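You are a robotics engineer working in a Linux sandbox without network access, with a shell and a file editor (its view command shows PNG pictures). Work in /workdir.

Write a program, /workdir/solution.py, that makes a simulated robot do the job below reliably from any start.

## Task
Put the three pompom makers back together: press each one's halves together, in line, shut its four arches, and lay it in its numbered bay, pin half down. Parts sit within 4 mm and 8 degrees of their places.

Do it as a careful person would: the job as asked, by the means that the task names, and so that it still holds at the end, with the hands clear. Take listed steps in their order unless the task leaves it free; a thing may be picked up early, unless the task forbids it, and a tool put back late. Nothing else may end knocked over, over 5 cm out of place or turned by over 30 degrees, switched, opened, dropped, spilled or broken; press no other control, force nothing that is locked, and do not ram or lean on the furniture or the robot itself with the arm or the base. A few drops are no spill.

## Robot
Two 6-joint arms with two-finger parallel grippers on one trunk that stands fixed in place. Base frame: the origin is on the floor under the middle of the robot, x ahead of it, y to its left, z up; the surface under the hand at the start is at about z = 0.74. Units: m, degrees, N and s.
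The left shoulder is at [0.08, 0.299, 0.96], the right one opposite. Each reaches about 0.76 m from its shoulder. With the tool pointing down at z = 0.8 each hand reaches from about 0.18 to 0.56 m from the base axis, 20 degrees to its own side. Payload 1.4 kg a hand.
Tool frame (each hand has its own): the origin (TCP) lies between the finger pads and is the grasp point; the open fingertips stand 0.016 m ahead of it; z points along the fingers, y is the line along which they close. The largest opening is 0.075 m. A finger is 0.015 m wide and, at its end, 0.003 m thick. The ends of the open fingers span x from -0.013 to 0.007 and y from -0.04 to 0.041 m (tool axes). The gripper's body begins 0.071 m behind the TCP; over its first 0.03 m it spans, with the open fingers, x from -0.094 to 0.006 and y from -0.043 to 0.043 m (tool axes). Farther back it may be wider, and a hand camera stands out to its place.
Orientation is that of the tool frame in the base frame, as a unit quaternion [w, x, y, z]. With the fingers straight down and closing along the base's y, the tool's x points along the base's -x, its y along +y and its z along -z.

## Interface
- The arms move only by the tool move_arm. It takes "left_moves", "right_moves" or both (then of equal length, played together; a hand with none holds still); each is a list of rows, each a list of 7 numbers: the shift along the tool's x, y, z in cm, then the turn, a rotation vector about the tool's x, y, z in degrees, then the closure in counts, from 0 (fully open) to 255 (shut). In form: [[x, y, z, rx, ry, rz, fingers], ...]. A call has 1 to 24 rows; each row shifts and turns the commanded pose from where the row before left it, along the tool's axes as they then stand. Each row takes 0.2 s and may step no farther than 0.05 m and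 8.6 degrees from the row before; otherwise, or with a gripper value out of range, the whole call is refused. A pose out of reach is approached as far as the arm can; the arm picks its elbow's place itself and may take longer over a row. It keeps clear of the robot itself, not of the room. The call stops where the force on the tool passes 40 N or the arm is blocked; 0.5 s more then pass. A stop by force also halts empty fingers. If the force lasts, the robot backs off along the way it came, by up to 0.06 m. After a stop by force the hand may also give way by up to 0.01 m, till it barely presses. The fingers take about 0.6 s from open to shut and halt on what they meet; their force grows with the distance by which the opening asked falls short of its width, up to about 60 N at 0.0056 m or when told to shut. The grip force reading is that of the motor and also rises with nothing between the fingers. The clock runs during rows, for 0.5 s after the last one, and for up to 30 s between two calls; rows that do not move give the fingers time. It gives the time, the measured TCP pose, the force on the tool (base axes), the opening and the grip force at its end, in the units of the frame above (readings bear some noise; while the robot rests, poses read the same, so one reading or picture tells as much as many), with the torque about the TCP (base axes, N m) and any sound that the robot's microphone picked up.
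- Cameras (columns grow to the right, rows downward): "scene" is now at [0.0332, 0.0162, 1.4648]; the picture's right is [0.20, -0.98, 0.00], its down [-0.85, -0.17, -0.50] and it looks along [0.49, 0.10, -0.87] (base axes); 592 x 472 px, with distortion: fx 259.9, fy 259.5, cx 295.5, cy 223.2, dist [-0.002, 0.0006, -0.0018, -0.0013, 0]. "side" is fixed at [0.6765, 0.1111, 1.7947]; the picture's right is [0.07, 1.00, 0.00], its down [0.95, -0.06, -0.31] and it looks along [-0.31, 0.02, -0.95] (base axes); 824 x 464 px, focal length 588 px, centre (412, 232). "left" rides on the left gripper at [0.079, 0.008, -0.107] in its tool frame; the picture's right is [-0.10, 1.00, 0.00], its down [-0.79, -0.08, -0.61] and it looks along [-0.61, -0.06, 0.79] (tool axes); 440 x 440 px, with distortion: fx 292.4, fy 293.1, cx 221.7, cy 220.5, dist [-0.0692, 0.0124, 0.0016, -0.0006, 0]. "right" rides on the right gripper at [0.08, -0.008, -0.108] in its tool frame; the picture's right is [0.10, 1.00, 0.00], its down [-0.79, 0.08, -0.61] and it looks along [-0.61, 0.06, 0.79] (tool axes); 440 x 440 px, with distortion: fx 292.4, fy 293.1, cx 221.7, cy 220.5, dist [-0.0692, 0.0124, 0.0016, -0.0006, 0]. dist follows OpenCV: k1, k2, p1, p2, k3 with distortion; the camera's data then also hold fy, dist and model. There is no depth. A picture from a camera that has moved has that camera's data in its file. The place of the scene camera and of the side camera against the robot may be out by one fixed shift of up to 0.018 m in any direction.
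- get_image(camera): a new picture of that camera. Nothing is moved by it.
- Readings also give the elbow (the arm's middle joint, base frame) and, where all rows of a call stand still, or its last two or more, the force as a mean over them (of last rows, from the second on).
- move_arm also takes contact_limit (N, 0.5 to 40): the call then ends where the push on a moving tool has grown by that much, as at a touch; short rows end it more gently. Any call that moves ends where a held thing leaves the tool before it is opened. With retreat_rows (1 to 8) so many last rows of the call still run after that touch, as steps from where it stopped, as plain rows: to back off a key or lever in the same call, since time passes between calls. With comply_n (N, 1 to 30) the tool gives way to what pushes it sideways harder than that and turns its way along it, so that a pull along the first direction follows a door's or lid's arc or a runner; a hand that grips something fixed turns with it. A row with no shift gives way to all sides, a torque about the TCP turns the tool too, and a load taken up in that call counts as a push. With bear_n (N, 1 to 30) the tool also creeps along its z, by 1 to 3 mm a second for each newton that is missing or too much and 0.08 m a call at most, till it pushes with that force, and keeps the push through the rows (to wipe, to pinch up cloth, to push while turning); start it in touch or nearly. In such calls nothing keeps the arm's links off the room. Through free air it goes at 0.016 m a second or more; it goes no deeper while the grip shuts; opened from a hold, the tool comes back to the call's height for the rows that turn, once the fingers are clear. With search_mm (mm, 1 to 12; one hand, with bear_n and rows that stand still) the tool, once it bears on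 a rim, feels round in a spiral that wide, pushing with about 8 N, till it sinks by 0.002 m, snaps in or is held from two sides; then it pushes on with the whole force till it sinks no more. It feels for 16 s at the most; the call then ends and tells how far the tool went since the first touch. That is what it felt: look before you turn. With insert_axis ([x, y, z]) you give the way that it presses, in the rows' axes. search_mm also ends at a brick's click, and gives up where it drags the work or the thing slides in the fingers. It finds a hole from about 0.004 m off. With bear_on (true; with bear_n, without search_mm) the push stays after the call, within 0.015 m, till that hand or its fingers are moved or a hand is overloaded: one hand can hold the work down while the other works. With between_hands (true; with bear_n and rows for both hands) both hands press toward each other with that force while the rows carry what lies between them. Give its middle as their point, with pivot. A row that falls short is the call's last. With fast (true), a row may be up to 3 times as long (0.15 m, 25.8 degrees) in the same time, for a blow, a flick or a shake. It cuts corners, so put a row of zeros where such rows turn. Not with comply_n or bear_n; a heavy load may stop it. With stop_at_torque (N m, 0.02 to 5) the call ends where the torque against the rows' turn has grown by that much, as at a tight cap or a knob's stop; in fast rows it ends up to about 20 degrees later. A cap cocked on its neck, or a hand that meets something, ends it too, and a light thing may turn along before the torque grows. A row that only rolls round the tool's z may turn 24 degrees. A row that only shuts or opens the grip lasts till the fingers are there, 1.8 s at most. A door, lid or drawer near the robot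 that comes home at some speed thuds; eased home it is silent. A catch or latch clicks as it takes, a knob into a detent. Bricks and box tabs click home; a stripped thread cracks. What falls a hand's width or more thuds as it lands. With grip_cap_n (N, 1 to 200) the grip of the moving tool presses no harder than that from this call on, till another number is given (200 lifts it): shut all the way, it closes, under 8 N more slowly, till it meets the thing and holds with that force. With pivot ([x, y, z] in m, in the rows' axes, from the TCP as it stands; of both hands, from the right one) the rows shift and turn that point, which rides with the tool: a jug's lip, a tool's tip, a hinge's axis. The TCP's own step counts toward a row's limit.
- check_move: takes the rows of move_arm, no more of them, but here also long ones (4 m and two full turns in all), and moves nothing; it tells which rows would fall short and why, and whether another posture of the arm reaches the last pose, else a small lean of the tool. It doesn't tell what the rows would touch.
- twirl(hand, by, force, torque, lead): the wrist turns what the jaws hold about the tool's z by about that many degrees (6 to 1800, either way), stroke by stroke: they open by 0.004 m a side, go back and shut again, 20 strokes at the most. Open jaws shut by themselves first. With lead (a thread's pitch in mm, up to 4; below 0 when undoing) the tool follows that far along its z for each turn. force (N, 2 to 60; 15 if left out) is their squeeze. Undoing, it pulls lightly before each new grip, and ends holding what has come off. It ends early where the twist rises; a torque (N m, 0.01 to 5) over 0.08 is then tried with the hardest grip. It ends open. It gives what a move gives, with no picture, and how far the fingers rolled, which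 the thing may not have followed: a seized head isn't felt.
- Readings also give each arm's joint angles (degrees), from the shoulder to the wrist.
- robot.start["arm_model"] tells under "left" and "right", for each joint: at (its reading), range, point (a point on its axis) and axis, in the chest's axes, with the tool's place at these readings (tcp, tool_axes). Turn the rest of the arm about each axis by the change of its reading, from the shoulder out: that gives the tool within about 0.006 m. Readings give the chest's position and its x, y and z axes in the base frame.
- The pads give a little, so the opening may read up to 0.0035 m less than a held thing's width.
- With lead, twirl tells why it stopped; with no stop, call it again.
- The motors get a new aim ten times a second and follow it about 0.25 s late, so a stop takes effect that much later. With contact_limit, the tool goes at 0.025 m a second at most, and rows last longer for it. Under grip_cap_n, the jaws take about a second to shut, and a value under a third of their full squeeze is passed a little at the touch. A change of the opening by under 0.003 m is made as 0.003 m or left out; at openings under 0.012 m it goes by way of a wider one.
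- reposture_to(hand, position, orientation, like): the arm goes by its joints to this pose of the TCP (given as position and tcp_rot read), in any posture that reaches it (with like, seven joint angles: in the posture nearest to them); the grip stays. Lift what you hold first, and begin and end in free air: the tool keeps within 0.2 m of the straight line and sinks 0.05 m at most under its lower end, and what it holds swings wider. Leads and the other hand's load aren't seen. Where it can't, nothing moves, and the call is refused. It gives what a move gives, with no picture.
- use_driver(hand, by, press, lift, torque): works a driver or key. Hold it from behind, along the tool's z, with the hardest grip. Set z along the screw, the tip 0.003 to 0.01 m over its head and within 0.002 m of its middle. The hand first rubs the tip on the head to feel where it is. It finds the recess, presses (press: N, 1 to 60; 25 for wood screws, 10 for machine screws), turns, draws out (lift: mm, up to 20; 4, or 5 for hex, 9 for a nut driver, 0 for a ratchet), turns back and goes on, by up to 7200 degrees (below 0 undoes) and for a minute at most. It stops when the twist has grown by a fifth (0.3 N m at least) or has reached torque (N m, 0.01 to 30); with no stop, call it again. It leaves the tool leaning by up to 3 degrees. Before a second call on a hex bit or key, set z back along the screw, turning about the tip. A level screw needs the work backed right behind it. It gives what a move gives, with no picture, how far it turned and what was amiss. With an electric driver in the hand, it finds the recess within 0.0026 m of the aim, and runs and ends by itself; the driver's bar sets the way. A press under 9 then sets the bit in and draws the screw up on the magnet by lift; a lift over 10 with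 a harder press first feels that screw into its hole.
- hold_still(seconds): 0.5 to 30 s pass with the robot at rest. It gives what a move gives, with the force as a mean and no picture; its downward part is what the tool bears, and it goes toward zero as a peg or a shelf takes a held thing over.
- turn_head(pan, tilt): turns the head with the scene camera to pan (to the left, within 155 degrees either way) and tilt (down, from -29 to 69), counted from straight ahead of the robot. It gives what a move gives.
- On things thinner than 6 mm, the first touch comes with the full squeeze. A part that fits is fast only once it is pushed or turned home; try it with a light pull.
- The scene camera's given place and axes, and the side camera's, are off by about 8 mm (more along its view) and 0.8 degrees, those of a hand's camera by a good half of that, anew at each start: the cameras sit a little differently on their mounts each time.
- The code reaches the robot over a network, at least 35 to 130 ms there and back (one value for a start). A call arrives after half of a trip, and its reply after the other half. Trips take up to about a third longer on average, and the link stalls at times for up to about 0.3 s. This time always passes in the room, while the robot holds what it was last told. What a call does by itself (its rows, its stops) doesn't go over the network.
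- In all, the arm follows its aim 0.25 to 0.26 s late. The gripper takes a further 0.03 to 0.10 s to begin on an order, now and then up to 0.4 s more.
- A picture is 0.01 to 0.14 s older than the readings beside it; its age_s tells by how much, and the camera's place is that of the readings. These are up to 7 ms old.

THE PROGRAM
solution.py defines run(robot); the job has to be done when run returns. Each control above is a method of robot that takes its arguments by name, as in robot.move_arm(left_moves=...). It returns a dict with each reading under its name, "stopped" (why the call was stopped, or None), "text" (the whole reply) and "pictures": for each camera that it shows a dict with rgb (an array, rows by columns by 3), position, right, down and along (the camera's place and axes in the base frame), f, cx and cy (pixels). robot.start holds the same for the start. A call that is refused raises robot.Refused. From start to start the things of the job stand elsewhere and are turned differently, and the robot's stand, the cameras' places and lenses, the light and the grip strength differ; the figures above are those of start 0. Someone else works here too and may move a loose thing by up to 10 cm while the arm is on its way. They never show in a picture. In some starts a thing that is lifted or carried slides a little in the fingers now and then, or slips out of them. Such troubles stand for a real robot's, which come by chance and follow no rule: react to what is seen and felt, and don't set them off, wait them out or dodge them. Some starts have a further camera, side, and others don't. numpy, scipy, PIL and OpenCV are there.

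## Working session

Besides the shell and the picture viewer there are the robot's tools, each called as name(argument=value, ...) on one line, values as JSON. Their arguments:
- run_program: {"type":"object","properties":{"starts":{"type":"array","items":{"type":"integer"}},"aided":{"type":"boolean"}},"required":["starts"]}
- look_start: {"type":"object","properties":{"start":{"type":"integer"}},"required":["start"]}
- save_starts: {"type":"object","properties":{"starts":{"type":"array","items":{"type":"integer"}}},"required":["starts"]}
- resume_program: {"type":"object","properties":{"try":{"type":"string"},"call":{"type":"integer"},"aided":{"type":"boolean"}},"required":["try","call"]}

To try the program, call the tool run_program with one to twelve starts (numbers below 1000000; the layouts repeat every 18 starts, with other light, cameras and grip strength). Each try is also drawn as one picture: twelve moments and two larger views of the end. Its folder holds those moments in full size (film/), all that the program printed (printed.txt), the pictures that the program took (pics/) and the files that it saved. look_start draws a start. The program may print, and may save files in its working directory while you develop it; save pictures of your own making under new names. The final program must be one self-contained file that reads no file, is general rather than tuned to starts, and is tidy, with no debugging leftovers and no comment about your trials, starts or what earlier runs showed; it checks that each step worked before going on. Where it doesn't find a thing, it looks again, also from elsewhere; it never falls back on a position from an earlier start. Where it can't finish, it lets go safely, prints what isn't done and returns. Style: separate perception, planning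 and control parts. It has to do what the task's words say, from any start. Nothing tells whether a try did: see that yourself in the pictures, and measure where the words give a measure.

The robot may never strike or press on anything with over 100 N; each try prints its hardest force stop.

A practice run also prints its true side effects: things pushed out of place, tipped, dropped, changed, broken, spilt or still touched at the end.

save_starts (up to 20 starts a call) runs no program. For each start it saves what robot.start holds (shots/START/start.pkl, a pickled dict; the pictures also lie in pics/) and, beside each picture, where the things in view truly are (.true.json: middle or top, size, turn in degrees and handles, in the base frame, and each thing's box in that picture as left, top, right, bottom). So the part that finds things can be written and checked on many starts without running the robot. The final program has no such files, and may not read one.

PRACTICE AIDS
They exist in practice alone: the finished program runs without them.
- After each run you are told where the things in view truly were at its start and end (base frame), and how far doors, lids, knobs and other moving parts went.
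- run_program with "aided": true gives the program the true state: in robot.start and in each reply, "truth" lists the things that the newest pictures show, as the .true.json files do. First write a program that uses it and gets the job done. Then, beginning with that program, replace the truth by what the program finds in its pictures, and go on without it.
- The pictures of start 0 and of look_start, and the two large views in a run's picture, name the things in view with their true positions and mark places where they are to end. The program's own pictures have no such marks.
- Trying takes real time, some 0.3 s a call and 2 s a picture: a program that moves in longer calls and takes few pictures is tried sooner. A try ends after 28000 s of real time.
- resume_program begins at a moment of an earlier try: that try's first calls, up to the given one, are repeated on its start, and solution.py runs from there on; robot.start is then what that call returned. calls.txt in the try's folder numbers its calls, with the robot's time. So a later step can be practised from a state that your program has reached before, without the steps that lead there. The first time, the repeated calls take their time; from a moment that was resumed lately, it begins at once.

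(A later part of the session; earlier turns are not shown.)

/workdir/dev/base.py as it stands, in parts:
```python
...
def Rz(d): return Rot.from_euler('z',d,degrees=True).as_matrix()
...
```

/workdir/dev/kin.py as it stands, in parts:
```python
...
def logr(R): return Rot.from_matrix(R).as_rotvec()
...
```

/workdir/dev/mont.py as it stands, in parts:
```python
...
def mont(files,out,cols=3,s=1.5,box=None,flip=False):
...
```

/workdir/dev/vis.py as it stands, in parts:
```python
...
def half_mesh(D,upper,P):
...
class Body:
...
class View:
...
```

```bash
cd /workdir; cat dev/vis.py; cat dev/cam.py; cat dev/mont.py
```

```text
import numpy as np, cv2
from kin import rotv, logr
MM=1e-3
def loft(rings, wrap=False):
    """Triangles between successive closed rings."""
    rings=np.asarray(rings,float); k,n,_=rings.shape
    i,j=np.meshgrid(np.arange(k if wrap else k-1),np.arange(n),indexing='ij')
    a,b,c,d=i*n+j, i*n+(j+1)%n, (i+1)%k*n+(j+1)%n, (i+1)%k*n+j
    tri=rings.reshape(-1,3)[np.concatenate([np.stack([a,b,c],-1),np.stack([a,c,d],-1)]).reshape(-1,3)]
    if not wrap:
        caps=[np.stack([np.roll(r,s,0),r,np.broadcast_to(r.mean(0),r.shape)],1) for r,s in ((rings[0],-1),(rings[-1][::-1],-1))]
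        tri=np.concatenate([tri]+caps)
    if np.linalg.det(tri).sum()<0: tri=tri[:,::-1]
    return tri
def at_z(xy,z): return np.c_[xy,np.full(len(xy),z)]
def polar(r,deg): return np.stack([r*np.cos(np.radians(deg)),r*np.sin(np.radians(deg))],-1)
def turned(profile,centre=(0,0),n=14):
    return loft([at_z(polar(r,np.arange(n)*360/n)+centre,z) for r,z in profile])
def wall(xs,lo,hi,z0,z1):
    return loft([[(x,a,z0),(x,b,z0),(x,b,z1),(x,a,z1)] for x,a,b in zip(xs,lo,hi)])
P0=dict(disc=21.4,dent=0.9,hole_at=15.6,hole=3.3,hang=40,barw=7.4,bare=5.5,bart=3.0,dz0=0.8,dz1=2.8,boss0=6,boss1=4.6,boss2=3.6,pin=1.05,
        barrel=4.5,az0=3.4,az1=15.8,rz0=3.4,ro=29,ri=12.5,cv=0.2,rnd=5.5,rndz=5.5,rndi=4,rndiz=4,wt=1.3,ft=1.3,pv=0.2,pt=1.7,t0=-5.5,t1=-2,t1v=4,t2=1,t2v=4.7,t3=5,t3v=3.8,t4=9.5,t4v=5,tt=1.4,rivet=2.3)
def half_mesh(D,upper,P):
    globals_=dict(P); g=type('G',(),globals_)
    h=D/2+10; out=[]
    add=lambda t,lab,link: out.append((t,lab,link))
    xs=np.r_[np.linspace(0,h,9),h+g.bare*np.array([.45,.8,1])]
    w=np.r_[g.barw+(g.bare-g.barw)*np.linspace(0,1,9),g.bare*np.array([.89,.6,.15])]
    hub=[wall(xs,-w,w,0,g.bart)]
    for a in (90-g.hang,90,90+g.hang):
        a0,a1={90-g.hang:(10,90-g.hang/2),90:(90-g.hang/2,90+g.hang/2),90+g.hang:(90+g.hang/2,170)}[a]
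        an=np.linspace(a0,a1,13)
        rim=polar(g.disc-g.dent*(1-np.abs(np.cos(np.radians(6*(an-90)))))**1.5,an)
        rim=np.r_[rim,rim[-1:]*.75,rim[-1:]*.5,[[0,0]],rim[:1]*.5,rim[:1]*.75]
        c=polar(g.hole_at,a); d=rim-c; hole=c+g.hole*d/np.linalg.norm(d,axis=1)[:,None]
        hub.append(loft([at_z(rim,g.dz0),at_z(rim,g.dz1),at_z(hole,g.dz1),at_z(hole,g.dz0)],True))
    for s in (1,-1):
        for t in hub: add(t*[s,s,1],0,0)
        add(turned([(g.rivet,-0.2),(g.rivet,16.05)],(s*h,0),10),2,0)
    add(turned([(g.boss0,g.bart-.1),(g.boss1,g.bart+2.5),(g.boss2,16)]),0,0)
    if not upper: add(turned([(g.pin,16),(g.pin,25),(g.pin/2,26)],n=8),2,0)
    q=np.radians([0,30,60,90])
    outer=[(g.ro,g.rz0)]+[(g.ro-g.rnd*(1-np.cos(a)),g.az1-g.rndz*(1-np.sin(a))) for a in q]
    inner=[(g.ri+g.rndi*(1-np.cos(a)),g.az1-g.rndiz*(1-np.sin(a))) for a in q[::-1]]+[(g.ri,g.rz0)]
    hollow=[(g.ri+g.wt,g.rz0),(g.ri+g.wt,g.az1-g.rndiz),(g.ri+g.rndi,g.az1-g.ft),(g.ro-g.rnd,g.az1-g.ft),(g.ro-g.wt,g.az1-g.rndz),(g.ro-g.wt,g.rz0)]
    prof=np.array(outer+inner+hollow); an=np.linspace(0,180,19)
    ring=loft([np.c_[polar(prof[:,0],a)+[h,g.cv],prof[:,1]] for a in an])
    ring=ring[np.ptp(ring[...,1],axis=1)>1e-9] if False else ring
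    x1=np.linspace(0,h-g.ri,6); x2=np.r_[np.linspace(h+g.ri,2*h+g.t0,5),2*h+np.array([g.t1,g.t2,g.t3,g.t4])]
    v2=np.r_[[g.pv]*5,g.t1v,g.t2v,g.t3v,g.t4v]; th=np.r_[[g.pt]*5,[g.tt]*4]
    arch=np.concatenate([ring,wall(x1,[g.pv]*6,[g.pv+g.pt]*6,g.az0,g.az1),wall(x2,v2,v2+th,g.az0,g.az1),turned([(g.barrel,g.az0),(g.barrel,g.az1)])])
    for link,s in ((1,1),(2,-1)): add((arch*[-1,-1,1]+[h,0,0])*[s,s,1],1,link)
    tri=np.concatenate([o[0] for o in out])-[0,0,16]
    if upper: tri=(tri*[1,1,-1])[:,::-1]
    lab=np.concatenate([np.full(len(o[0]),o[1]) for o in out]); link=np.concatenate([np.full(len(o[0]),o[2]) for o in out])
    return tri*MM,lab,link,np.array([[h,0,0],[-h,0,0]])*MM
class Body:
    def __init__(s,mesh,R,t,ang=()):
        s.tri,s.lab,s.link,s.hinge=mesh; s.R=R.copy(); s.t=np.array(t,float); s.ang=np.array(ang,float)
    def posed(s,tri=None):
        tri=(s.tri if tri is None else tri).copy()
        for k,(a,h) in enumerate(zip(s.ang,s.hinge),1):
            m=s.link==k; tri[m]=(tri[m]-h)@rotv([0,0,a]).T+h
        return tri@s.R.T+s.t
    def motion(s,c,idx):
        """d c / d (t, rot, ang) for face centres c: (n, params, 3)"""
        M=np.zeros((len(c),6+len(s.ang),3)); M[:,:3]=np.eye(3); M[:,3:6]=np.cross(np.eye(3)[None],(c-s.t)[:,None])
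        for k,h in enumerate(s.hinge):
            m=s.link[idx]==k+1; M[m,6+k]=np.cross(s.R[:,2],c[m]-s.t-s.R@h)
        return M
    def step(s,d): s.t=s.t+d[:3]; s.R=rotv(d[3:6])@s.R; s.ang=s.ang+d[6:]
class View:
    def __init__(s,pic):
        s.p=np.array(pic['position'],float)
        u,_,v=np.linalg.svd(np.array([pic['right'],pic['down'],pic['along']],float).T); s.R=u@v
        s.f=np.array([pic['f'],pic.get('fy',pic['f'])]); s.c=np.array([pic['cx'],pic['cy']])
        K=np.array([[s.f[0],0,s.c[0]],[0,s.f[1],s.c[1]],[0,0,1]]); hgt,wid=pic['rgb'].shape[:2]
        mx,my=cv2.initUndistortRectifyMap(K,np.array(pic.get('dist',np.zeros(5)),float),None,K,(wid,hgt),cv2.CV_32FC1)
        s.img=cv2.remap(pic['rgb'].astype(np.float32),mx,my,cv2.INTER_CUBIC,borderMode=cv2.BORDER_REPLICATE).clip(0,255)
    def cam(s,X): return (X-s.p)@s.R
    def proj(s,X):
        C=s.cam(X); return C[...,:2]/np.maximum(C[...,2:],1e-3)*s.f+s.c
def raster(uv,z,w,h):
    """z-buffer: face index (-1 none) and inverse depth for each sample."""
    y0=np.clip(np.ceil(uv[...,1].min(1)),0,h).astype(int); y1=np.clip(np.ceil(uv[...,1].max(1)),0,h).astype(int)
    n=y1-y0; f=np.repeat(np.arange(len(uv)),n); y=np.arange(n.sum())-np.repeat(np.cumsum(n)-n-y0,n)
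    a=uv[f]; b=np.roll(a,1,1); dy=b[...,1]-a[...,1]
    t=(y[:,None]-a[...,1])/np.where(np.abs(dy)<1e-9,1e-9,dy); ok=(t>=0)&(t<=1)
    x=a[...,0]+t*(b[...,0]-a[...,0])
    x0=np.clip(np.ceil(np.where(ok,x,1e9).min(1)),0,w).astype(int); x1=np.clip(np.ceil(np.where(ok,x,-1e9).max(1)),0,w).astype(int)
    iz=1/z; e1,e2=uv[:,1]-uv[:,0],uv[:,2]-uv[:,0]; d1,d2=iz[:,1]-iz[:,0],iz[:,2]-iz[:,0]
    det=e1[:,0]*e2[:,1]-e1[:,1]*e2[:,0]; det=np.where(np.abs(det)<1e-9,1e-9,det)
    gx,gy=(d1*e2[:,1]-d2*e1[:,1])/det,(d2*e1[:,0]-d1*e2[:,0])/det
    base=iz[f,0]+gx[f]*(x0-uv[f,0,0])+gy[f]*(y-uv[f,0,1])
    m=np.maximum(x1-x0,0); k=np.arange(m.sum())-np.repeat(np.cumsum(m)-m,m); ff=np.repeat(f,m)
    key=(np.clip(np.repeat(base,m)+gx[ff]*k,0,1e3)*1e5).astype(np.int64)<<16|(ff+1)
    buf=np.zeros(w*h,np.int64); np.maximum.at(buf,np.repeat(y*w+x0,m)+k,key); buf=buf.reshape(h,w)
    return (buf&65535)-1,(buf>>16)*1e-5
def blur(a,s): return cv2.GaussianBlur(a,(0,0),s)
OPP=np.array([[1,1,1],[1,0,-1],[-.5,1,-.5]],np.float32)*np.array([[.33],[1.0],[1.0]],np.float32)
def fit(view,bodies,fixed=(),levels=((3,4),(2,3),(1,5)),shape=None,prior=None,debug=None,ss=2,ignore=None,psf=0.8):
    """Moves the bodies till their rendering matches the picture."""
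    allb=list(bodies)+list(fixed); H,W=view.img.shape[:2]
    sizes=[6+len(b.ang) for b in bodies]; off=np.r_[0,np.cumsum(sizes)]; ns=0 if shape is None else len(shape)
    start=[(b.t.copy(),b.R.copy(),b.ang.copy()) for b in bodies]
    for scale,iters in levels:
        uv=view.proj(np.concatenate([b.posed()[::7,0] for b in bodies]))
        lo=np.clip(uv.min(0)-10-4*scale,0,[W,H]).astype(int); hi=np.clip(uv.max(0)+10+4*scale,0,[W,H]).astype(int)
        w,h=(hi-lo)//scale
        if min(w,h)<4: return None
        obs=cv2.resize(view.img[lo[1]:lo[1]+h*scale,lo[0]:lo[0]+w*scale],(w,h),interpolation=cv2.INTER_AREA)
        sig=psf if scale==1 else 1.0
        if scale>1: obs=blur(obs,0.9)
        use=np.ones((h,w),np.float32) if ignore is None else cv2.resize(1-ignore[lo[1]:lo[1]+h*scale,lo[0]:lo[0]+w*scale].astype(np.float32),(w,h),interpolation=cv2.INTER_AREA)
        for it in range(iters):
            tris=[b.posed() for b in allb]; tri=np.concatenate(tris)
            who=np.concatenate([np.full(len(t),i) for i,t in enumerate(tris)]); loc=np.concatenate([np.arange(len(t)) for t in tris])
            lab=np.concatenate([b.lab for b in allb])
            nrm=np.cross(tri[:,1]-tri[:,0],tri[:,2]-tri[:,0]); C=view.cam(tri)
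            keep=np.flatnonzero(((nrm*(tri[:,0]-view.p)).sum(1)<-1e-14)&(C[...,2].min(1)>0.02))
            C=C[keep]; px=((C[...,:2]/C[...,2:]*view.f+view.c-lo+.5)*ss/scale)-.5
            ids,iz=raster(px,C[...,2],w*ss,h*ss)
            area=np.bincount(ids.ravel()+1,minlength=len(keep)+1)[1:]; seen=np.flatnonzero(area)
            if len(seen)<10: return None
            remap=np.zeros(len(keep)+1,int); remap[seen+1]=np.arange(1,len(seen)+1); ids=remap[ids+1]
            F=keep[seen]; area=area[seen]; cen=tri[F].mean(1); n=nrm[F]/np.linalg.norm(nrm[F],axis=1)[:,None]
            down=lambda a: cv2.resize(a,(w,h),interpolation=cv2.INTER_AREA)
            cover=blur(down((ids>0).astype(np.float32)),sig)
            wb=((cover<0.04)*use).astype(np.float32)[...,None]
            bs=2.0 if scale==1 else 5.0
            bg=(blur(obs*wb,bs)+.003*blur(obs*wb,10)+1e-6*obs.mean((0,1)))/(blur(wb,bs)+.003*blur(wb,10)+1e-6)[...,None]
            sn,sp=(0.3,0.015) if scale==1 else (0.8,0.06)
            ft=np.c_[n/sn,(cen-cen.mean(0))/sp].astype(np.float32); sq=(ft*ft).sum(1)/2
            kind=lab[F]+8*who[F]
            K=(np.exp(ft@ft.T-sq[:,None]-sq[None])+1e-4)*(kind[:,None]==kind[None]); K=(K/(K@area)[:,None]).astype(np.float32)
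            fg=np.flatnonzero(ids); fid=ids.ravel()[fg]-1; fpx=(fg//(w*ss)//ss)*w+fg%(w*ss)//ss
            col=np.zeros((len(F),3),np.float32); res=obs
            for _ in range(3):
                r=res.reshape(-1,3)[fpx]
                col=(col+K@np.stack([np.bincount(fid,r[:,c],len(F)) for c in range(3)],1).astype(np.float32)).clip(0,255)
                pred=blur(down(np.r_[np.zeros((1,3),np.float32),col][ids]),sig)+(1-cover)[...,None]*bg
                res=obs-pred
            mot=np.zeros((len(F),off[-1]+ns,3))
            for i,b in enumerate(bodies):
                m=who[F]==i; mot[m,off[i]:off[i+1]]=b.motion(cen[m],loc[F][m])
            if ns:
                b=bodies[0]; m=who[F]==0
                for k,t in enumerate(shape): mot[m,off[-1]+k]=b.posed(t)[loc[F][m]].mean(1)-cen[m]
            mc=mot@view.R; cc=view.cam(cen)[:,None]
            flow=((mc[...,:2]-mc[...,2:]*cc[...,:2]/cc[...,2:])/cc[...,2:]*view.f/scale).astype(np.float32)
            npar=flow.shape[1]; J=np.zeros((h*w,npar*3),np.float32)
            import scipy.sparse as sps
            for ax,(dy,dx) in enumerate(((0,1),(1,0))):
                yy,xx=np.nonzero(ids[:h*ss-dy,:w*ss-dx]!=ids[dy:,dx:]); a,b_=ids[yy,xx],ids[yy+dy,xx+dx]
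                back=bg[yy//ss,xx//ss]
                dc=np.where((a>0)[:,None],col[a-1],back)-np.where((b_>0)[:,None],col[b_-1],back)
                near=np.where(iz[yy,xx]>iz[yy+dy,xx+dx],a,b_)-1
                val=(flow[near,:,ax][:,:,None]*(dc@OPP.T)[:,None,:]).reshape(len(a),-1)/(2*ss)
                e=np.arange(len(a))
                S=sps.csr_matrix((np.ones(2*len(a),np.float32),(np.r_[yy//ss*w+xx//ss,(yy+dy)//ss*w+(xx+dx)//ss],np.r_[e,e])),shape=(h*w,len(a)))
                J+=S@val
            J=blur(J.reshape(h,w,-1),sig).reshape(h*w,npar,3)
            res=res@OPP.T
            if scale==1: res=res-blur(res,4)*0.8
            gain=1/(blur(np.maximum(obs,pred).mean(2),2).ravel()+40)
            act=np.flatnonzero(blur((cover>0.02).astype(np.float32),1).ravel()*use.ravel()>0.05)
            r=res.reshape(-1,3)[act]*gain[act,None]; Ja=J[act]*gain[act,None,None]
            e2=(r*r).sum(1); s2=np.percentile(e2,75)
            wt=use.ravel()[act]/(1+e2/((6 if scale==1 else 20)*s2))/s2/10
            A=(Ja*np.sqrt(wt)[:,None,None]).transpose(1,0,2).reshape(npar,-1).astype(float); g=A@(r*np.sqrt(wt)[:,None]).ravel(); Hs=A@A.T
            Hp=Hs[:off[-1],:off[-1]].copy(); gp=g[:off[-1]].copy()
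            for i,b in enumerate(bodies):
                sg=np.r_[[0.015]*3,[0.08]*3,[0.2]*len(b.ang)] if prior is None else prior[i]
                d=np.r_[b.t-start[i][0],logr(b.R@start[i][1].T),b.ang-start[i][2]]
                sl=slice(off[i],off[i+1]); Hp[sl,sl]+=np.diag(1/sg**2); gp[sl]-=d/sg**2
            d=np.linalg.solve(Hp,gp)*1.4
            for i,b in enumerate(bodies): b.step(d[off[i]:off[i+1]])
            mv=np.sqrt(((np.einsum('fpa,p->fa',flow[:,:off[-1]],d)**2).sum(1)*area).sum()/area.sum())
            if mv<(0.03 if scale==1 else 0.06): break
    if debug is not None: debug.update(obs=obs,pred=pred,res=res,H=Hs,g=g,lo=lo,cover=cover,it=it,mv=mv)
    return np.sqrt(s2),np.sqrt(np.diag(np.linalg.inv(Hp)))
import numpy as np, cv2
class Cam:
    def __init__(s,pic):
        s.rgb=pic['rgb']; s.p=np.array(pic['position'],float)
        u,_,v=np.linalg.svd(np.array([pic['right'],pic['down'],pic['along']],float).T); s.R=u@v
        s.f=np.array([pic['f'],pic.get('fy',pic['f'])]); s.c=np.array([pic['cx'],pic['cy']]); s.k=np.array(pic.get('dist',np.zeros(5)),float)
    def proj_c(s,X):
        x=X[...,0]/X[...,2]; y=X[...,1]/X[...,2]; r=x*x+y*y; k1,k2,p1,p2,k3=s.k
        g=1+r*(k1+r*(k2+r*k3))
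        return np.stack([x*g+2*p1*x*y+p2*(r+2*x*x),y*g+p1*(r+2*y*y)+2*p2*x*y],-1)*s.f+s.c
    def proj(s,X): return s.proj_c((X-s.p)@s.R)
def rect(cam,o,ex,ey,xr,yr,ppm=8,gain=1.0,grid=True):
    xs=np.arange(xr[0],xr[1],1/ppm); ys=np.arange(yr[1],yr[0],-1/ppm)
    X=o+xs[None,:,None]*ex/1000+ys[:,None,None]*ey/1000
    uv=cam.proj(X).astype(np.float32)
    im=cv2.remap(cam.rgb[...,::-1],uv[...,0],uv[...,1],cv2.INTER_CUBIC)
    im=np.clip(im*gain,0,255).astype(np.uint8)
    if grid:
        ov=im.copy()
        for x in range(int(np.ceil(xr[0]/10))*10,int(xr[1]),10):
            c=int((x-xr[0])*ppm); cv2.line(ov,(c,0),(c,im.shape[0]),(0,255,255),1); cv2.putText(im,str(x),(c+2,12),0,0.45,(0,255,255),1)
        for y in range(int(np.ceil(yr[0]/10))*10,int(yr[1]),10):
            c=int((yr[1]-y)*ppm); cv2.line(ov,(0,c),(im.shape[1],c),(0,255,255),1); cv2.putText(im,str(y),(2,c-2),0,0.45,(0,255,255),1)
        im=cv2.addWeighted(im,0.7,ov,0.3,0)
    return im
import cv2, sys, numpy as np, glob, os
def mont(files,out,cols=3,s=1.5,box=None,flip=False):
    ims=[]
    for f in files:
        im=cv2.imread(f) if isinstance(f,str) else f
        if box: im=im[box[1]:box[3],box[0]:box[2]]
        if flip: im=im[::-1,::-1]
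        im=cv2.resize(im,None,fx=s,fy=s,interpolation=cv2.INTER_CUBIC)
        if isinstance(f,str): cv2.putText(im,os.path.basename(f)[:-4],(5,18),0,0.6,(0,255,255),1)
        ims.append(im)
    h=max(i.shape[0] for i in ims); w=max(i.shape[1] for i in ims)
    ims=[np.pad(i,((0,h-i.shape[0]),(0,w-i.shape[1]),(0,0))) for i in ims]
    while len(ims)%cols: ims.append(np.zeros_like(ims[0]))
    cv2.imwrite(out,np.vstack([np.hstack(ims[i:i+cols]) for i in range(0,len(ims),cols)]))
if __name__=='__main__':
    import argparse
    ap=argparse.ArgumentParser(); ap.add_argument('files',nargs='+'); ap.add_argument('-o',default='tmp/m.png'); ap.add_argument('-c',type=int,default=3); ap.add_argument('-s',type=float,default=1.5); ap.add_argument('-b'); ap.add_argument('-f',action='store_true')
    a=ap.parse_args()
    mont(a.files,a.o,a.c,a.s,list(map(int,a.b.split(','))) if a.b else None,a.f)
```

View /workdir/start0/pics/000_scene.png

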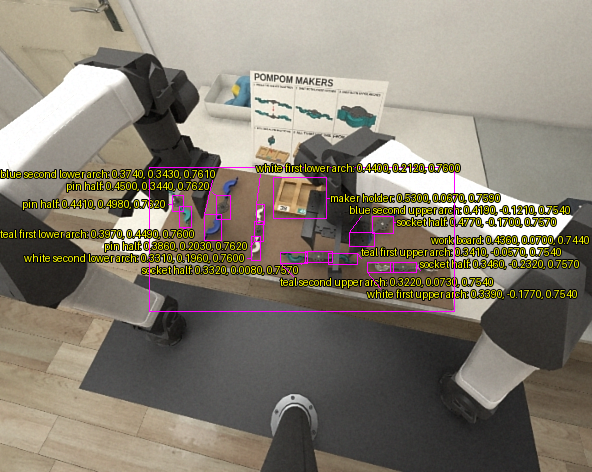

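```bash
cd /workdir; ls tmp | head -80; cat solution.py; cat dev/e1.py | head -60; cat shots/0/pics/000_scene.true.json | head -c 3500
```

```text
a.png
b.png
c.png
d.png
scene.png
side0.png
side1.png
side2.png
t.py
import sys; sys.path.insert(0,'/workdir/dev')
from base import *
from kin import *
def run(robot):
    robot=Rec(robot)
    try: go(robot)
    finally: robot.save()
def go(robot):
    L=Arm(robot,'left'); R=Arm(robot,'right')
    def show():
        rep=robot.get_image(camera='side')
        print([(t['name'],t['centre'],t.get('yaw',t.get('now'))) for t in rep['truth'] if 'blue' in t['name'] and 'lower' in t['name'] or t['name']=='pin half' and t['size'][0]>0.085])
    piv=np.array([0.411,0.345,0.769])
    pt=lambda a,r=0.05: piv+r*np.array([np.cos(np.radians(a)),np.sin(np.radians(a)),0])
    Rm=down(0,-10)
    L.go(pt(220)+[0,0,0.04],Rm,255)
    L.go(pt(220)+[0,0,-0.003],step=0.01); robot.get_image(camera='left')
    for a in range(205,60,-15):
        L.go(pt(a),step=0.004); robot.get_image(camera='left'); show()
    L.go(L.p+[0,0,0.08],g=0); robot.get_image(camera='left'); show()
def run(robot):
    print(os.getcwd(), os.listdir('.'), sys.path, os.path.exists('/workdir/dev'))
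    print([a for a in dir(robot) if not a.startswith('__')])
    L=Arm(robot,'left'); R=Arm(robot,'right')
    log=[]
    def look(a,target,dist,az,el_pitch,g=0):
        # camera looks at target from dist; tool pitched by el_pitch
        Rm=down(az,el_pitch)
        cam=np.array([0.079,0.008 if a.side=='left' else -0.008,-0.107])
        d=np.array([-0.079,-cam[1],0.107+0.05]); d/=np.linalg.norm(d)
        p=np.array(target)-Rm@(cam+d*dist)
        rep=a.go(p,Rm,g)
        if a.side not in rep.get('pictures',{}): rep=robot.get_image(camera=a.side)
        log.append(rep)
    t=[0.45,0.344,0.76]
    look(L,t,0.22,0,0); print(L.last['text']); print(L.last.keys())
    look(L,t,0.17,0,0)
    look(L,t,0.17,70,0)
    look(L,t,0.19,70,-25)
    look(L,t,0.19,70,25)
    look(L,t,0.19,-70,-25)
    L.go([0.3,0.4,0.95],down())
    t=[0.332,0.008,0.757]
    look(R,t,0.22,0,0)
    look(R,t,0.17,0,0)
    look(R,t,0.19,0,-25)
    look(R,t,0.19,0,25)
    look(R,t,0.19,80,0)
    t=[0.477,-0.17,0.757]
    look(R,t,0.22,40,0)
    look(R,t,0.17,40,0)
    look(R,t,0.19,40,-25)
    look(R,t,0.19,40,25)
    pickle.dump(log,open('log.pkl','wb'))
{"time_s": 0.0, "things": [{"name": "pin half", "centre": [0.386, 0.203, 0.762], "size": [0.069, 0.028, 0.026], "yaw": 8.0, "tilt": 0, "foot_top_z": [0.749, 0.775], "box": [254, 221, 263, 241]}, {"name": "pin half", "centre": [0.441, 0.498, 0.762], "size": [0.079, 0.035, 0.026], "yaw": -133.0, "tilt": 0, "foot_top_z": [0.749, 0.775], "box": [172, 195, 183, 211]}, {"name": "pin half", "centre": [0.45, 0.344, 0.762], "size": [0.089, 0.043, 0.026], "yaw": -1.0, "tilt": 0, "foot_top_z": [0.749, 0.775], "box": [216, 195, 230, 219]}, {"name": "socket half", "centre": [0.346, -0.232, 0.757], "size": [0.069, 0.028, 0.016], "yaw": 98.0, "tilt": 0, "foot_top_z":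 [0.749, 0.765], "box": [390, 262, 416, 272]}, {"name": "socket half", "centre": [0.332, 0.008, 0.757], "size": [0.079, 0.035, 0.016], "yaw": -83.0, "tilt": 0, "foot_top_z": [0.749, 0.765], "box": [305, 251, 332, 262]}, {"name": "socket half", "centre": [0.477, -0.17, 0.757], "size": [0.089, 0.043, 0.016], "yaw": -42.0, "tilt": 0, "foot_top_z": [0.749, 0.765], "box": [372, 216, 393, 233]}, {"name": "teal first upper arch", "centre": [0.341, -0.057, 0.754], "handles": [[0.354, -0.073, 0.754]], "moves": "turns", "axis": [0.0, 0.0, 1.0], "pivot": [0.336, -0.026, 0.754], "now": 168.0, "shut_open": [0.0, 180.0], "box": [328, 253, 357, 264]}, {"name": "teal second upper arch", "centre": [0.322, 0.073, 0.754], "handles": [[0.309, 0.089, 0.754]], "moves": "turns", "axis": [0.0, 0.0, 1.0], "pivot": [0.328, 0.042, 0.754], "now": 170.0, "shut_open": [0.0, 180.0], "box": [280, 252, 307, 263]}, {"name": "white first upper arch", "centre": [0.339, -0.177, 0.754], "handles": [[0.329, -0.163, 0.754]], "moves": "turns", "axis": [0.0, 0.0, 1.0], "pivot": [0.342, -0.203, 0.754], "now": 166.0, "shut_open": [0.0, 180.0], "box": [367, 262, 393, 272]}, {"name": "blue second upper arch", "centre": [0.419, -0.121, 0.754], "handles": [[0.395, -0.116, 0.754]], "moves": "turns", "axis": [0.0, 0.0, 1.0], "pivot": [0.448, -0.144, 0.754], "now": 169.0, "shut_open": [0.0, 180.0], "box": [349, 232, 374, 246]}, {"name": "work board", "centre": [0.436, 0.07, 0.744], "size": [0.88, 0.36, 0.009], "yaw": -90.0, "tilt": 0, "foot_top_z": [0.74, 0.749], "box": [149, 167, 454, 311]}, {"name": "white second lower arch", "centre": [0.331, 0.196, 0.76], "handles": [[0.317, 0.185, 0.76]], "moves": "turns", "axis": [0.0, 0.0, 1.0], "pivot": [0.357, 0.199, 0.76], "now": 168.0, "shut_open": [0.0, 180.0], "box": [251, 236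, 260, 260]}, {"name": "blue second lower arch", "centre": [0.374, 0.343, 0.761], "handles": [[0.353, 0.33, 0.76]], "moves": "turns", "axis": [0.0, 0.0, 1.0], "pivot": [0.411, 0.345, 0.76], "now": 170.0, "shut_open": [0.0, 180.0], "box": [204, 214, 221, 240]}, {"name": "white first lower arch", "centre": [0.44, 0.212, 0.76], "handles": [[0.453, 0.224, 0.76]], "moves": "turns", "axis": [0.0, 0.0, 1.0], "pivot": [0.415, 0.207, 0.76], "now": 172.0, "shut_open": [0.0, 180.0], "box": [256, 204, 264, 224]}, {"name": "teal first lower arch", "centre": [0.397, 0.449, 0.76], "handles": [[0.393, 0.429, 0.761]], "moves": "turns", "axis": [0.0, 0.0, 1.0], "pivot": [0.418, 0.473, 0.76], "now": 170.0, "shut_open": [0.0, 180.0], "box": [179, 206, 191, 227]}, {"name": "maker holder", "centre": [0.53, 0.067, 0.759], "size": [0.214, 0.138, 0.021], "yaw": -90.0, "tilt": 0, "foot_top_z": [0.749, 0.77], "box": [273, 177, 326, 218]}]}
```

```bash
cd /workdir; ls runs/007_start4/pics | head -5; ls runs/007_start4/pics | wc -l; cat tmp/t.py; python - <<'E'
import pickle,sys
sys.path.insert(0,'dev')
from mont import mont
log=pickle.load(open('runs/007_start4/log.pkl','rb')); meta=pickle.load(open('runs/007_start4/meta.pkl','rb'))
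ims=[list(log[meta[i][0]][2]['pictures'].values())[0]['rgb'][...,::-1].copy() for i in (2,14,26,38,49,60)]
mont(ims,'tmp/a.png',3,1.2)
E
```

```text
000_left.json
000_left.png
000_right.json
000_right.png
000_scene.json
158
import sys,time; sys.path.insert(0,'dev')
from base import *; from mont import mont; from vis import *
log=pickle.load(open('runs/007_start4/log.pkl','rb')); meta=pickle.load(open('runs/007_start4/meta.pkl','rb'))
ims=[]
for i in (25,30,31,33,28,58,63,66):
    n,side,t=meta[i]; v=View(log[n][2]['pictures'][side]); c=np.array(t['centre']); R=Rz(t['yaw']); up=t['name']=='socket half'
    c[2]=0.749 if up else 0.765
    b=Body(half_mesh(58,up,P0),R,c,np.radians([169,169])); dbg={}
    t0=time.time(); r=fit(v,[b],debug=dbg,levels=((6,6),(3,6),(2,4),(1,8))); print(i,round(time.time()-t0,2),r[0],r[1][:3]*1000,np.degrees(r[1][3:]),'|',(b.t-c)*1000,np.degrees(logr(b.R@R.T)),np.degrees(b.ang),dbg['it'],dbg['mv'])
    ims+=[np.clip(x*1.3,0,255).astype(np.uint8)[...,::-1] for x in (dbg['obs'],dbg['pred'],dbg['obs']-dbg['pred']+100)]
mont(ims,'tmp/a.png',6,0.9)
```

View /workdir/tmp/a.png

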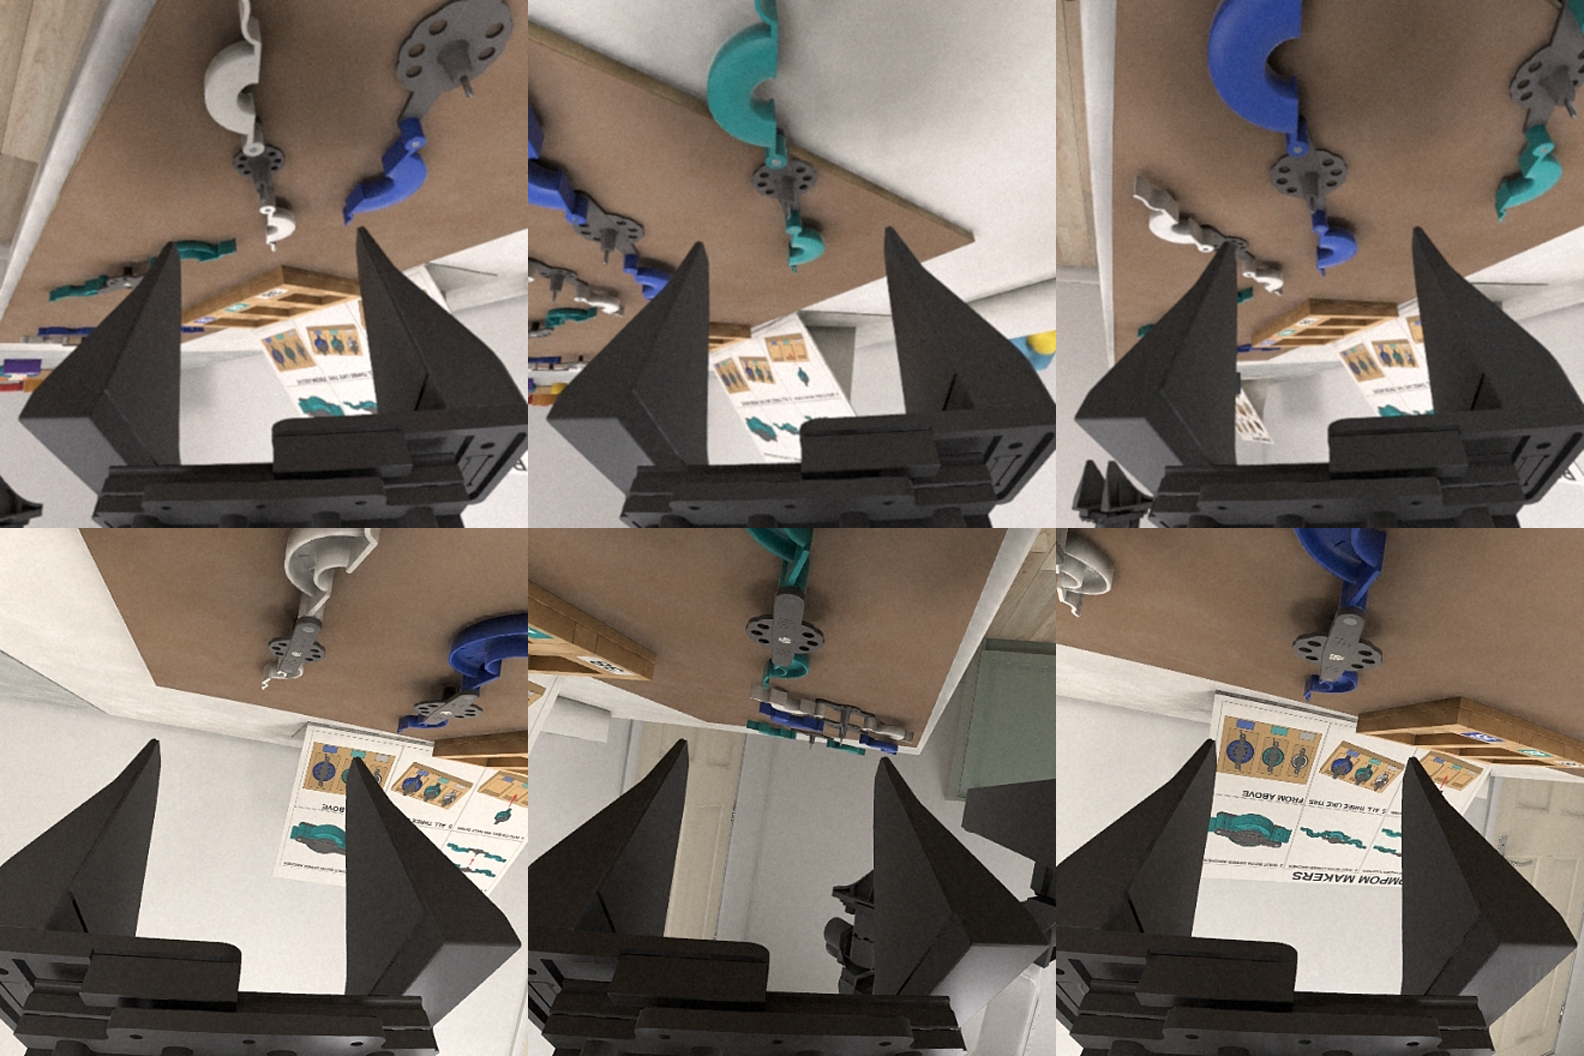

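```bash
cd /workdir; cat > dev/refine.py <<'E'
import sys,time; sys.path.insert(0,'/workdir/dev')
from base import *; from mont import mont; from vis import *
import json
log=pickle.load(open('/workdir/runs/007_start4/log.pkl','rb')); meta=pickle.load(open('/workdir/runs/007_start4/meta.pkl','rb'))
SETS={38:list(range(0,12))+list(range(36,47)),48:list(range(12,24))+list(range(47,58)),58:list(range(24,36))+list(range(58,69))}
def init(D):
    P=dict(P0); P.update(disc=0.37*D,hole_at=.27*D,hole=3.3*D/58,ro=D/2,ri=.215*D,rnd=5.5*D/58,rndz=5.5*D/58,rndi=4*D/58,rndiz=4*D/58); return P
def fmask(v):
    g=cv2.GaussianBlur(v.img.max(2),(0,0),1.5); m=(g<62); m[:170]=0
    n,l=cv2.connectedComponents(m.astype(np.uint8)); keep=np.unique(l[380:]); m=np.isin(l,keep[keep>0])
    return cv2.dilate(m.astype(np.uint8),np.ones((7,7)))>0
if __name__=='__main__':
    D=int(sys.argv[1]); P=init(D); out={}
    for i in SETS[D]:
        n,side,t=meta[i]; v=View(log[n][2]['pictures'][side]); c=np.array(t['centre']); R=Rz(t['yaw']); up=t['name']=='socket half'
        c[2]=0.749 if up else 0.765
        b=Body(half_mesh(D,up,P),R,c,np.radians([169,169])); dbg={}
        r=fit(v,[b],debug=dbg,levels=((8,6),(4,8),(2,6),(1,10)),ignore=fmask(v))
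        print(i,side,round(r[0],3),'|',(b.t-c)*1000,np.degrees(logr(b.R@R.T)),np.degrees(b.ang),dbg['it'])
        out[i]=(b.R,b.t,b.ang)
    pickle.dump((P,out),open(f'/workdir/tmp/fit{D}.pkl','wb'))
E
export OMP_NUM_THREADS=1 OPENBLAS_NUM_THREADS=1; (python dev/refine.py 38 > tmp/o38.txt; python dev/refine.py 48 > tmp/o48.txt) & python dev/refine.py 58; wait; cat tmp/o38.txt tmp/o48.txt
```

```text
24 left 0.06 | [-1.9173 -0.0862  8.4331] [1.1031 1.2193 1.6237] [168.8395 170.2756] 9
25 left 0.065 | [-1.7344 -0.7716  3.2204] [ 3.0468 -1.0347  2.0857] [169.0038 170.8026] 9
26 left 0.078 | [-1.422  -2.9671 -1.3295] [-1.2362  5.8343  2.421 ] [167.9184 169.6984] 9
27 left 0.082 | [-1.1203 -3.3495 -0.8913] [-1.9766  5.9576  1.597 ] [168.7665 169.6993] 9
28 left 0.058 | [ 0.3591 -0.7364 -0.4379] [-1.9281  0.527   0.7919] [167.9799 171.5582] 9
29 left 0.102 | [ 5.5196 -0.7977 -8.6412] [-6.1173  5.4981 -1.3158] [165.8748 172.4719] 9
30 left 0.064 | [1.6897 0.1165 9.2978] [0.022  3.5774 2.0266] [168.195 170.744] 5
31 left 0.079 | [-0.0935 -0.0215  3.7408] [1.4298 0.2006 1.5875] [168.3137 171.1221] 9
32 left 0.093 | [ 0.5547  2.7304 -1.2397] [ 1.5383 -0.436   2.0456] [168.8489 170.5114] 9
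33 left 0.099 | [ 1.9315  2.8558 -2.3912] [ 0.9699 -0.7014  0.7863] [169.4179 170.7789] 8
34 left 0.076 | [-3.0198  2.0422  1.8658] [-0.9024  5.7958  2.277 ] [168.3445 167.9085] 9
35 left 0.086 | [-3.0251  0.501   4.5646] [-1.3357  6.7882  0.6657] [168.6043 171.5257] 9
58 right 0.093 | [-9.7517 -9.8971  7.2103] [-4.8053  6.8201 -0.6991] [168.9256 169.6337] 9
59 right 0.136 | [-10.8598  -8.3067   6.0037] [ 7.1943 -9.6219 -4.3046] [173.596  169.9008] 9
60 right 0.177 | [ 17.5864   4.1584 -19.3534] [-3.934  -7.9838 -2.2498] [159.0721 173.3651] 9
61 right 0.105 | [ -2.44   -11.0355   2.7632] [-8.247   3.6138  0.2382] [169.4499 168.9627] 9
62 right 0.129 | [-5.9393 -4.8961 -4.1129] [-0.4285  7.8758  1.8957] [170.0138 160.7464] 9
63 right 0.096 | [-9.7918  6.3443  8.864 ] [ 1.6775  7.8277 -0.354 ] [170.4873 169.3269] 8
64 right 0.111 | [-11.9557   6.2397   1.6515] [5.4268 7.0878 0.3762] [169.0072 168.4011] 9
65 right 0.123 | [-12.9251  -2.3493  -4.0328] [4.7497 5.8997 2.9804] [168.0011 166.7431] 9
66 right 0.133 | [-7.5201 -3.9885 -3.3131] [4.4563 5.9625 3.7284] [169.0654 165.6324] 9
67 right 0.091 | [-12.8688  -2.3759   5.9572] [1.7177 6.3549 0.4961] [165.1961 167.2816] 9
68 right 0.118 | [-13.0862  -4.4845 -14.1003] [6.1936 7.4176 0.8582] [166.9104 166.55  ] 9
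0 left 0.06 | [0.4887 0.3043 9.93  ] [1.2423 1.9833 1.8787] [172.042 168.158] 3
1 left 0.063 | [1.2834 1.2347 3.6928] [0.9124 3.2581 2.8834] [171.6184 167.3928] 9
2 left 0.105 | [ 3.2278 -2.6738 -6.1532] [-3.0462  4.9332  2.5608] [171.5695 167.7265] 9
3 left 0.115 | [ 22.8675 -31.4043 -13.9768] [ 5.0853 -9.6383  7.1837] [159.4957 160.5598] 9
4 left 0.072 | [1.1153 1.1653 1.8306] [1.3312 0.2854 1.5188] [173.2459 168.5988] 9
5 left 0.1 | [10.313   3.1467 -9.0491] [-0.5809 -2.0118 -1.1088] [172.8645 161.479 ] 9
6 left 0.063 | [1.3851 2.8976 7.2256] [0.6223 3.1141 2.081 ] [172.8458 168.282 ] 4
7 left 0.077 | [1.0042 3.0682 2.6107] [1.7567 0.8263 1.8967] [172.7731 168.5076] 8
8 left 0.093 | [ 2.071   3.5237 11.9161] [ 9.3203 -1.327   8.2027] [163.2026 160.9436] 9
9 left 0.097 | [10.161  13.1841 -1.1165] [ 0.9153 -0.5068 -0.6099] [162.1708 185.7585] 9
10 left 0.08 | [-2.2263  3.6132  3.2541] [-1.8984  4.7306  2.5776] [171.7741 168.329 ] 9
11 left 0.105 | [-3.7475 -2.0143 -2.2549] [-3.5667  2.7456  3.6879] [173.6064 158.4306] 9
36 right 0.119 | [-12.083    0.0446   5.9512] [-2.4497  5.045  -1.678 ] [167.8726 171.5762] 9
37 right 0.133 | [ -7.7326   5.9488 -13.9768] [ 2.1219  4.8319 -2.3743] [167.2633 171.955 ] 9
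38 right 0.1 | [23.627  11.9065 -7.2005] [ 4.5749  8.2822 -0.0738] [169.5805 174.783 ] 9
39 right 0.131 | [-6.1522 -2.1884  4.3287] [ 0.1075  6.528  -0.3233] [163.491  170.9307] 9
40 right 0.14 | [-6.1998 -0.2798 -7.3907] [ 2.099   4.8396 -2.14  ] [172.834  162.2817] 9
41 right 0.131 | [-7.5048 15.0235 12.8808] [-1.2957  4.5111 -0.7782] [167.5753 171.6097] 9
42 right 0.121 | [-9.3902 15.0608  2.4698] [ 1.3329  5.8931 -0.7753] [166.626  171.1698] 9
43 right 0.114 | [-12.5861   8.8156  -3.1493] [ 1.5075  5.277  -0.8264] [165.8586 171.8764] 9
44 right 0.106 | [-9.1254  5.6307 -3.1414] [0.0438 4.6815 0.1896] [163.1436 171.5164] 9
45 right 0.127 | [-12.6912   6.5669   4.5169] [-3.6033  3.108   0.4198] [165.0868 169.6817] 9
46 right 0.036 | [-15.9504  14.6797  34.6516] [28.8389  1.3861 15.2387] [180.5397 174.5641] 9
12 left 0.058 | [-1.8609 -0.8244  7.886 ] [1.1195 1.2427 1.7712] [170.8618 169.2514] 6
13 left 0.06 | [-0.8396 -3.3566 -0.938 ] [-0.4146  0.2662  2.0643] [172.2027 169.6748] 9
14 left 0.091 | [-0.927  -3.1309 -0.2236] [-1.6308  4.7233  2.1919] [169.7123 168.7948] 9
15 left 0.086 | [-1.9725 -2.7692 -0.0877] [-1.5803  3.7599  1.7133] [169.7595 168.4914] 9
16 left 0.061 | [ 1.0122 -3.0008  0.3899] [-0.4262  0.3649  1.1733] [170.3228 170.25  ] 9
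17 left 0.078 | [-0.6043 -1.9691 -2.9777] [ 1.754  -0.9222  1.5831] [170.6069 169.4563] 9
18 left 0.06 | [ 1.4452 -0.1662  9.005 ] [-0.6749  2.8033  1.7226] [170.7509 169.7965] 5
19 left 0.075 | [ 1.37   -1.4453  2.4941] [1.6852 0.0066 1.7531] [170.1411 169.6203] 9
20 left 0.086 | [ 0.1754 -0.3475 -2.213 ] [ 1.6231 -0.3249  2.005 ] [170.2605 169.3823] 9
21 left 0.107 | [ 1.1703 -0.4076 -3.8212] [ 1.1478 -0.4468  1.4997] [171.0017 169.3182] 9
22 left 0.083 | [-0.9224  1.2568  0.2684] [ 0.3339 -1.5533  2.5145] [155.3174 168.3933] 9
23 left 0.091 | [-1.0514  1.3189  1.3827] [ 0.3506 -1.5026  0.6786] [171.3743 168.5553] 9
47 right 0.103 | [  7.9166 -25.5455   8.4009] [-8.0448 -2.8106  0.0488] [168.2647 167.354 ] 7
48 right 0.153 | [ 18.0292  35.1293 -26.7418] [13.7088  8.0265 -0.635 ] [162.5901 183.3799] 9
49 right 0.188 | [ 14.0909  19.8296 -13.0681] [11.3604 -2.195  -2.2682] [167.1167 169.0279] 9
50 right 0.107 | [ 12.939  -22.1337   6.1527] [-5.8209 -0.1212 -0.2754] [166.7996 170.0277] 7
51 right 0.135 | [  7.0636 -20.6417  -1.7027] [-4.5984  4.2746 -0.226 ] [167.8955 170.8642] 9
52 right 0.107 | [ -3.7947 -15.6917  11.5849] [-3.012  7.67  -0.776] [168.4874 170.7935] 5
53 right 0.122 | [ -4.5721 -17.2088   3.9574] [-0.7873  9.1101 -0.1249] [167.8985 170.0846] 8
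54 right 0.144 | [ -1.6076 -22.3015  -0.1259] [ 0.1586 10.2569  1.035 ] [166.1257 170.5117] 9
55 right 0.142 | [ -0.7693 -22.4187   0.2731] [ 0.1581 10.1924  1.2485] [165.1717 169.6369] 9
56 right 0.115 | [ -0.6638 -23.3092   9.436 ] [-1.789   7.9615 -0.878 ] [168.3307 170.4132] 9
57 right 0.153 | [-13.3291 -20.2161  -0.1403] [ 8.8122 11.2643 17.9464] [155.9303 161.2786] 9
```

```bash
cd /workdir; python - <<'E'
import pickle,sys,numpy as np
sys.path.insert(0,'dev')
from mont import mont
ims=[]
for s in (0,3,5,6,8,9,11,13,15):
    st=pickle.load(open(f'shots/{s}/start.pkl','rb'))
    ims.append(st['pictures']['scene']['rgb'][110:330,120:500,::-1].copy())
mont(ims,'tmp/a.png',3,1.6)
E
```

```text
(no output)
```

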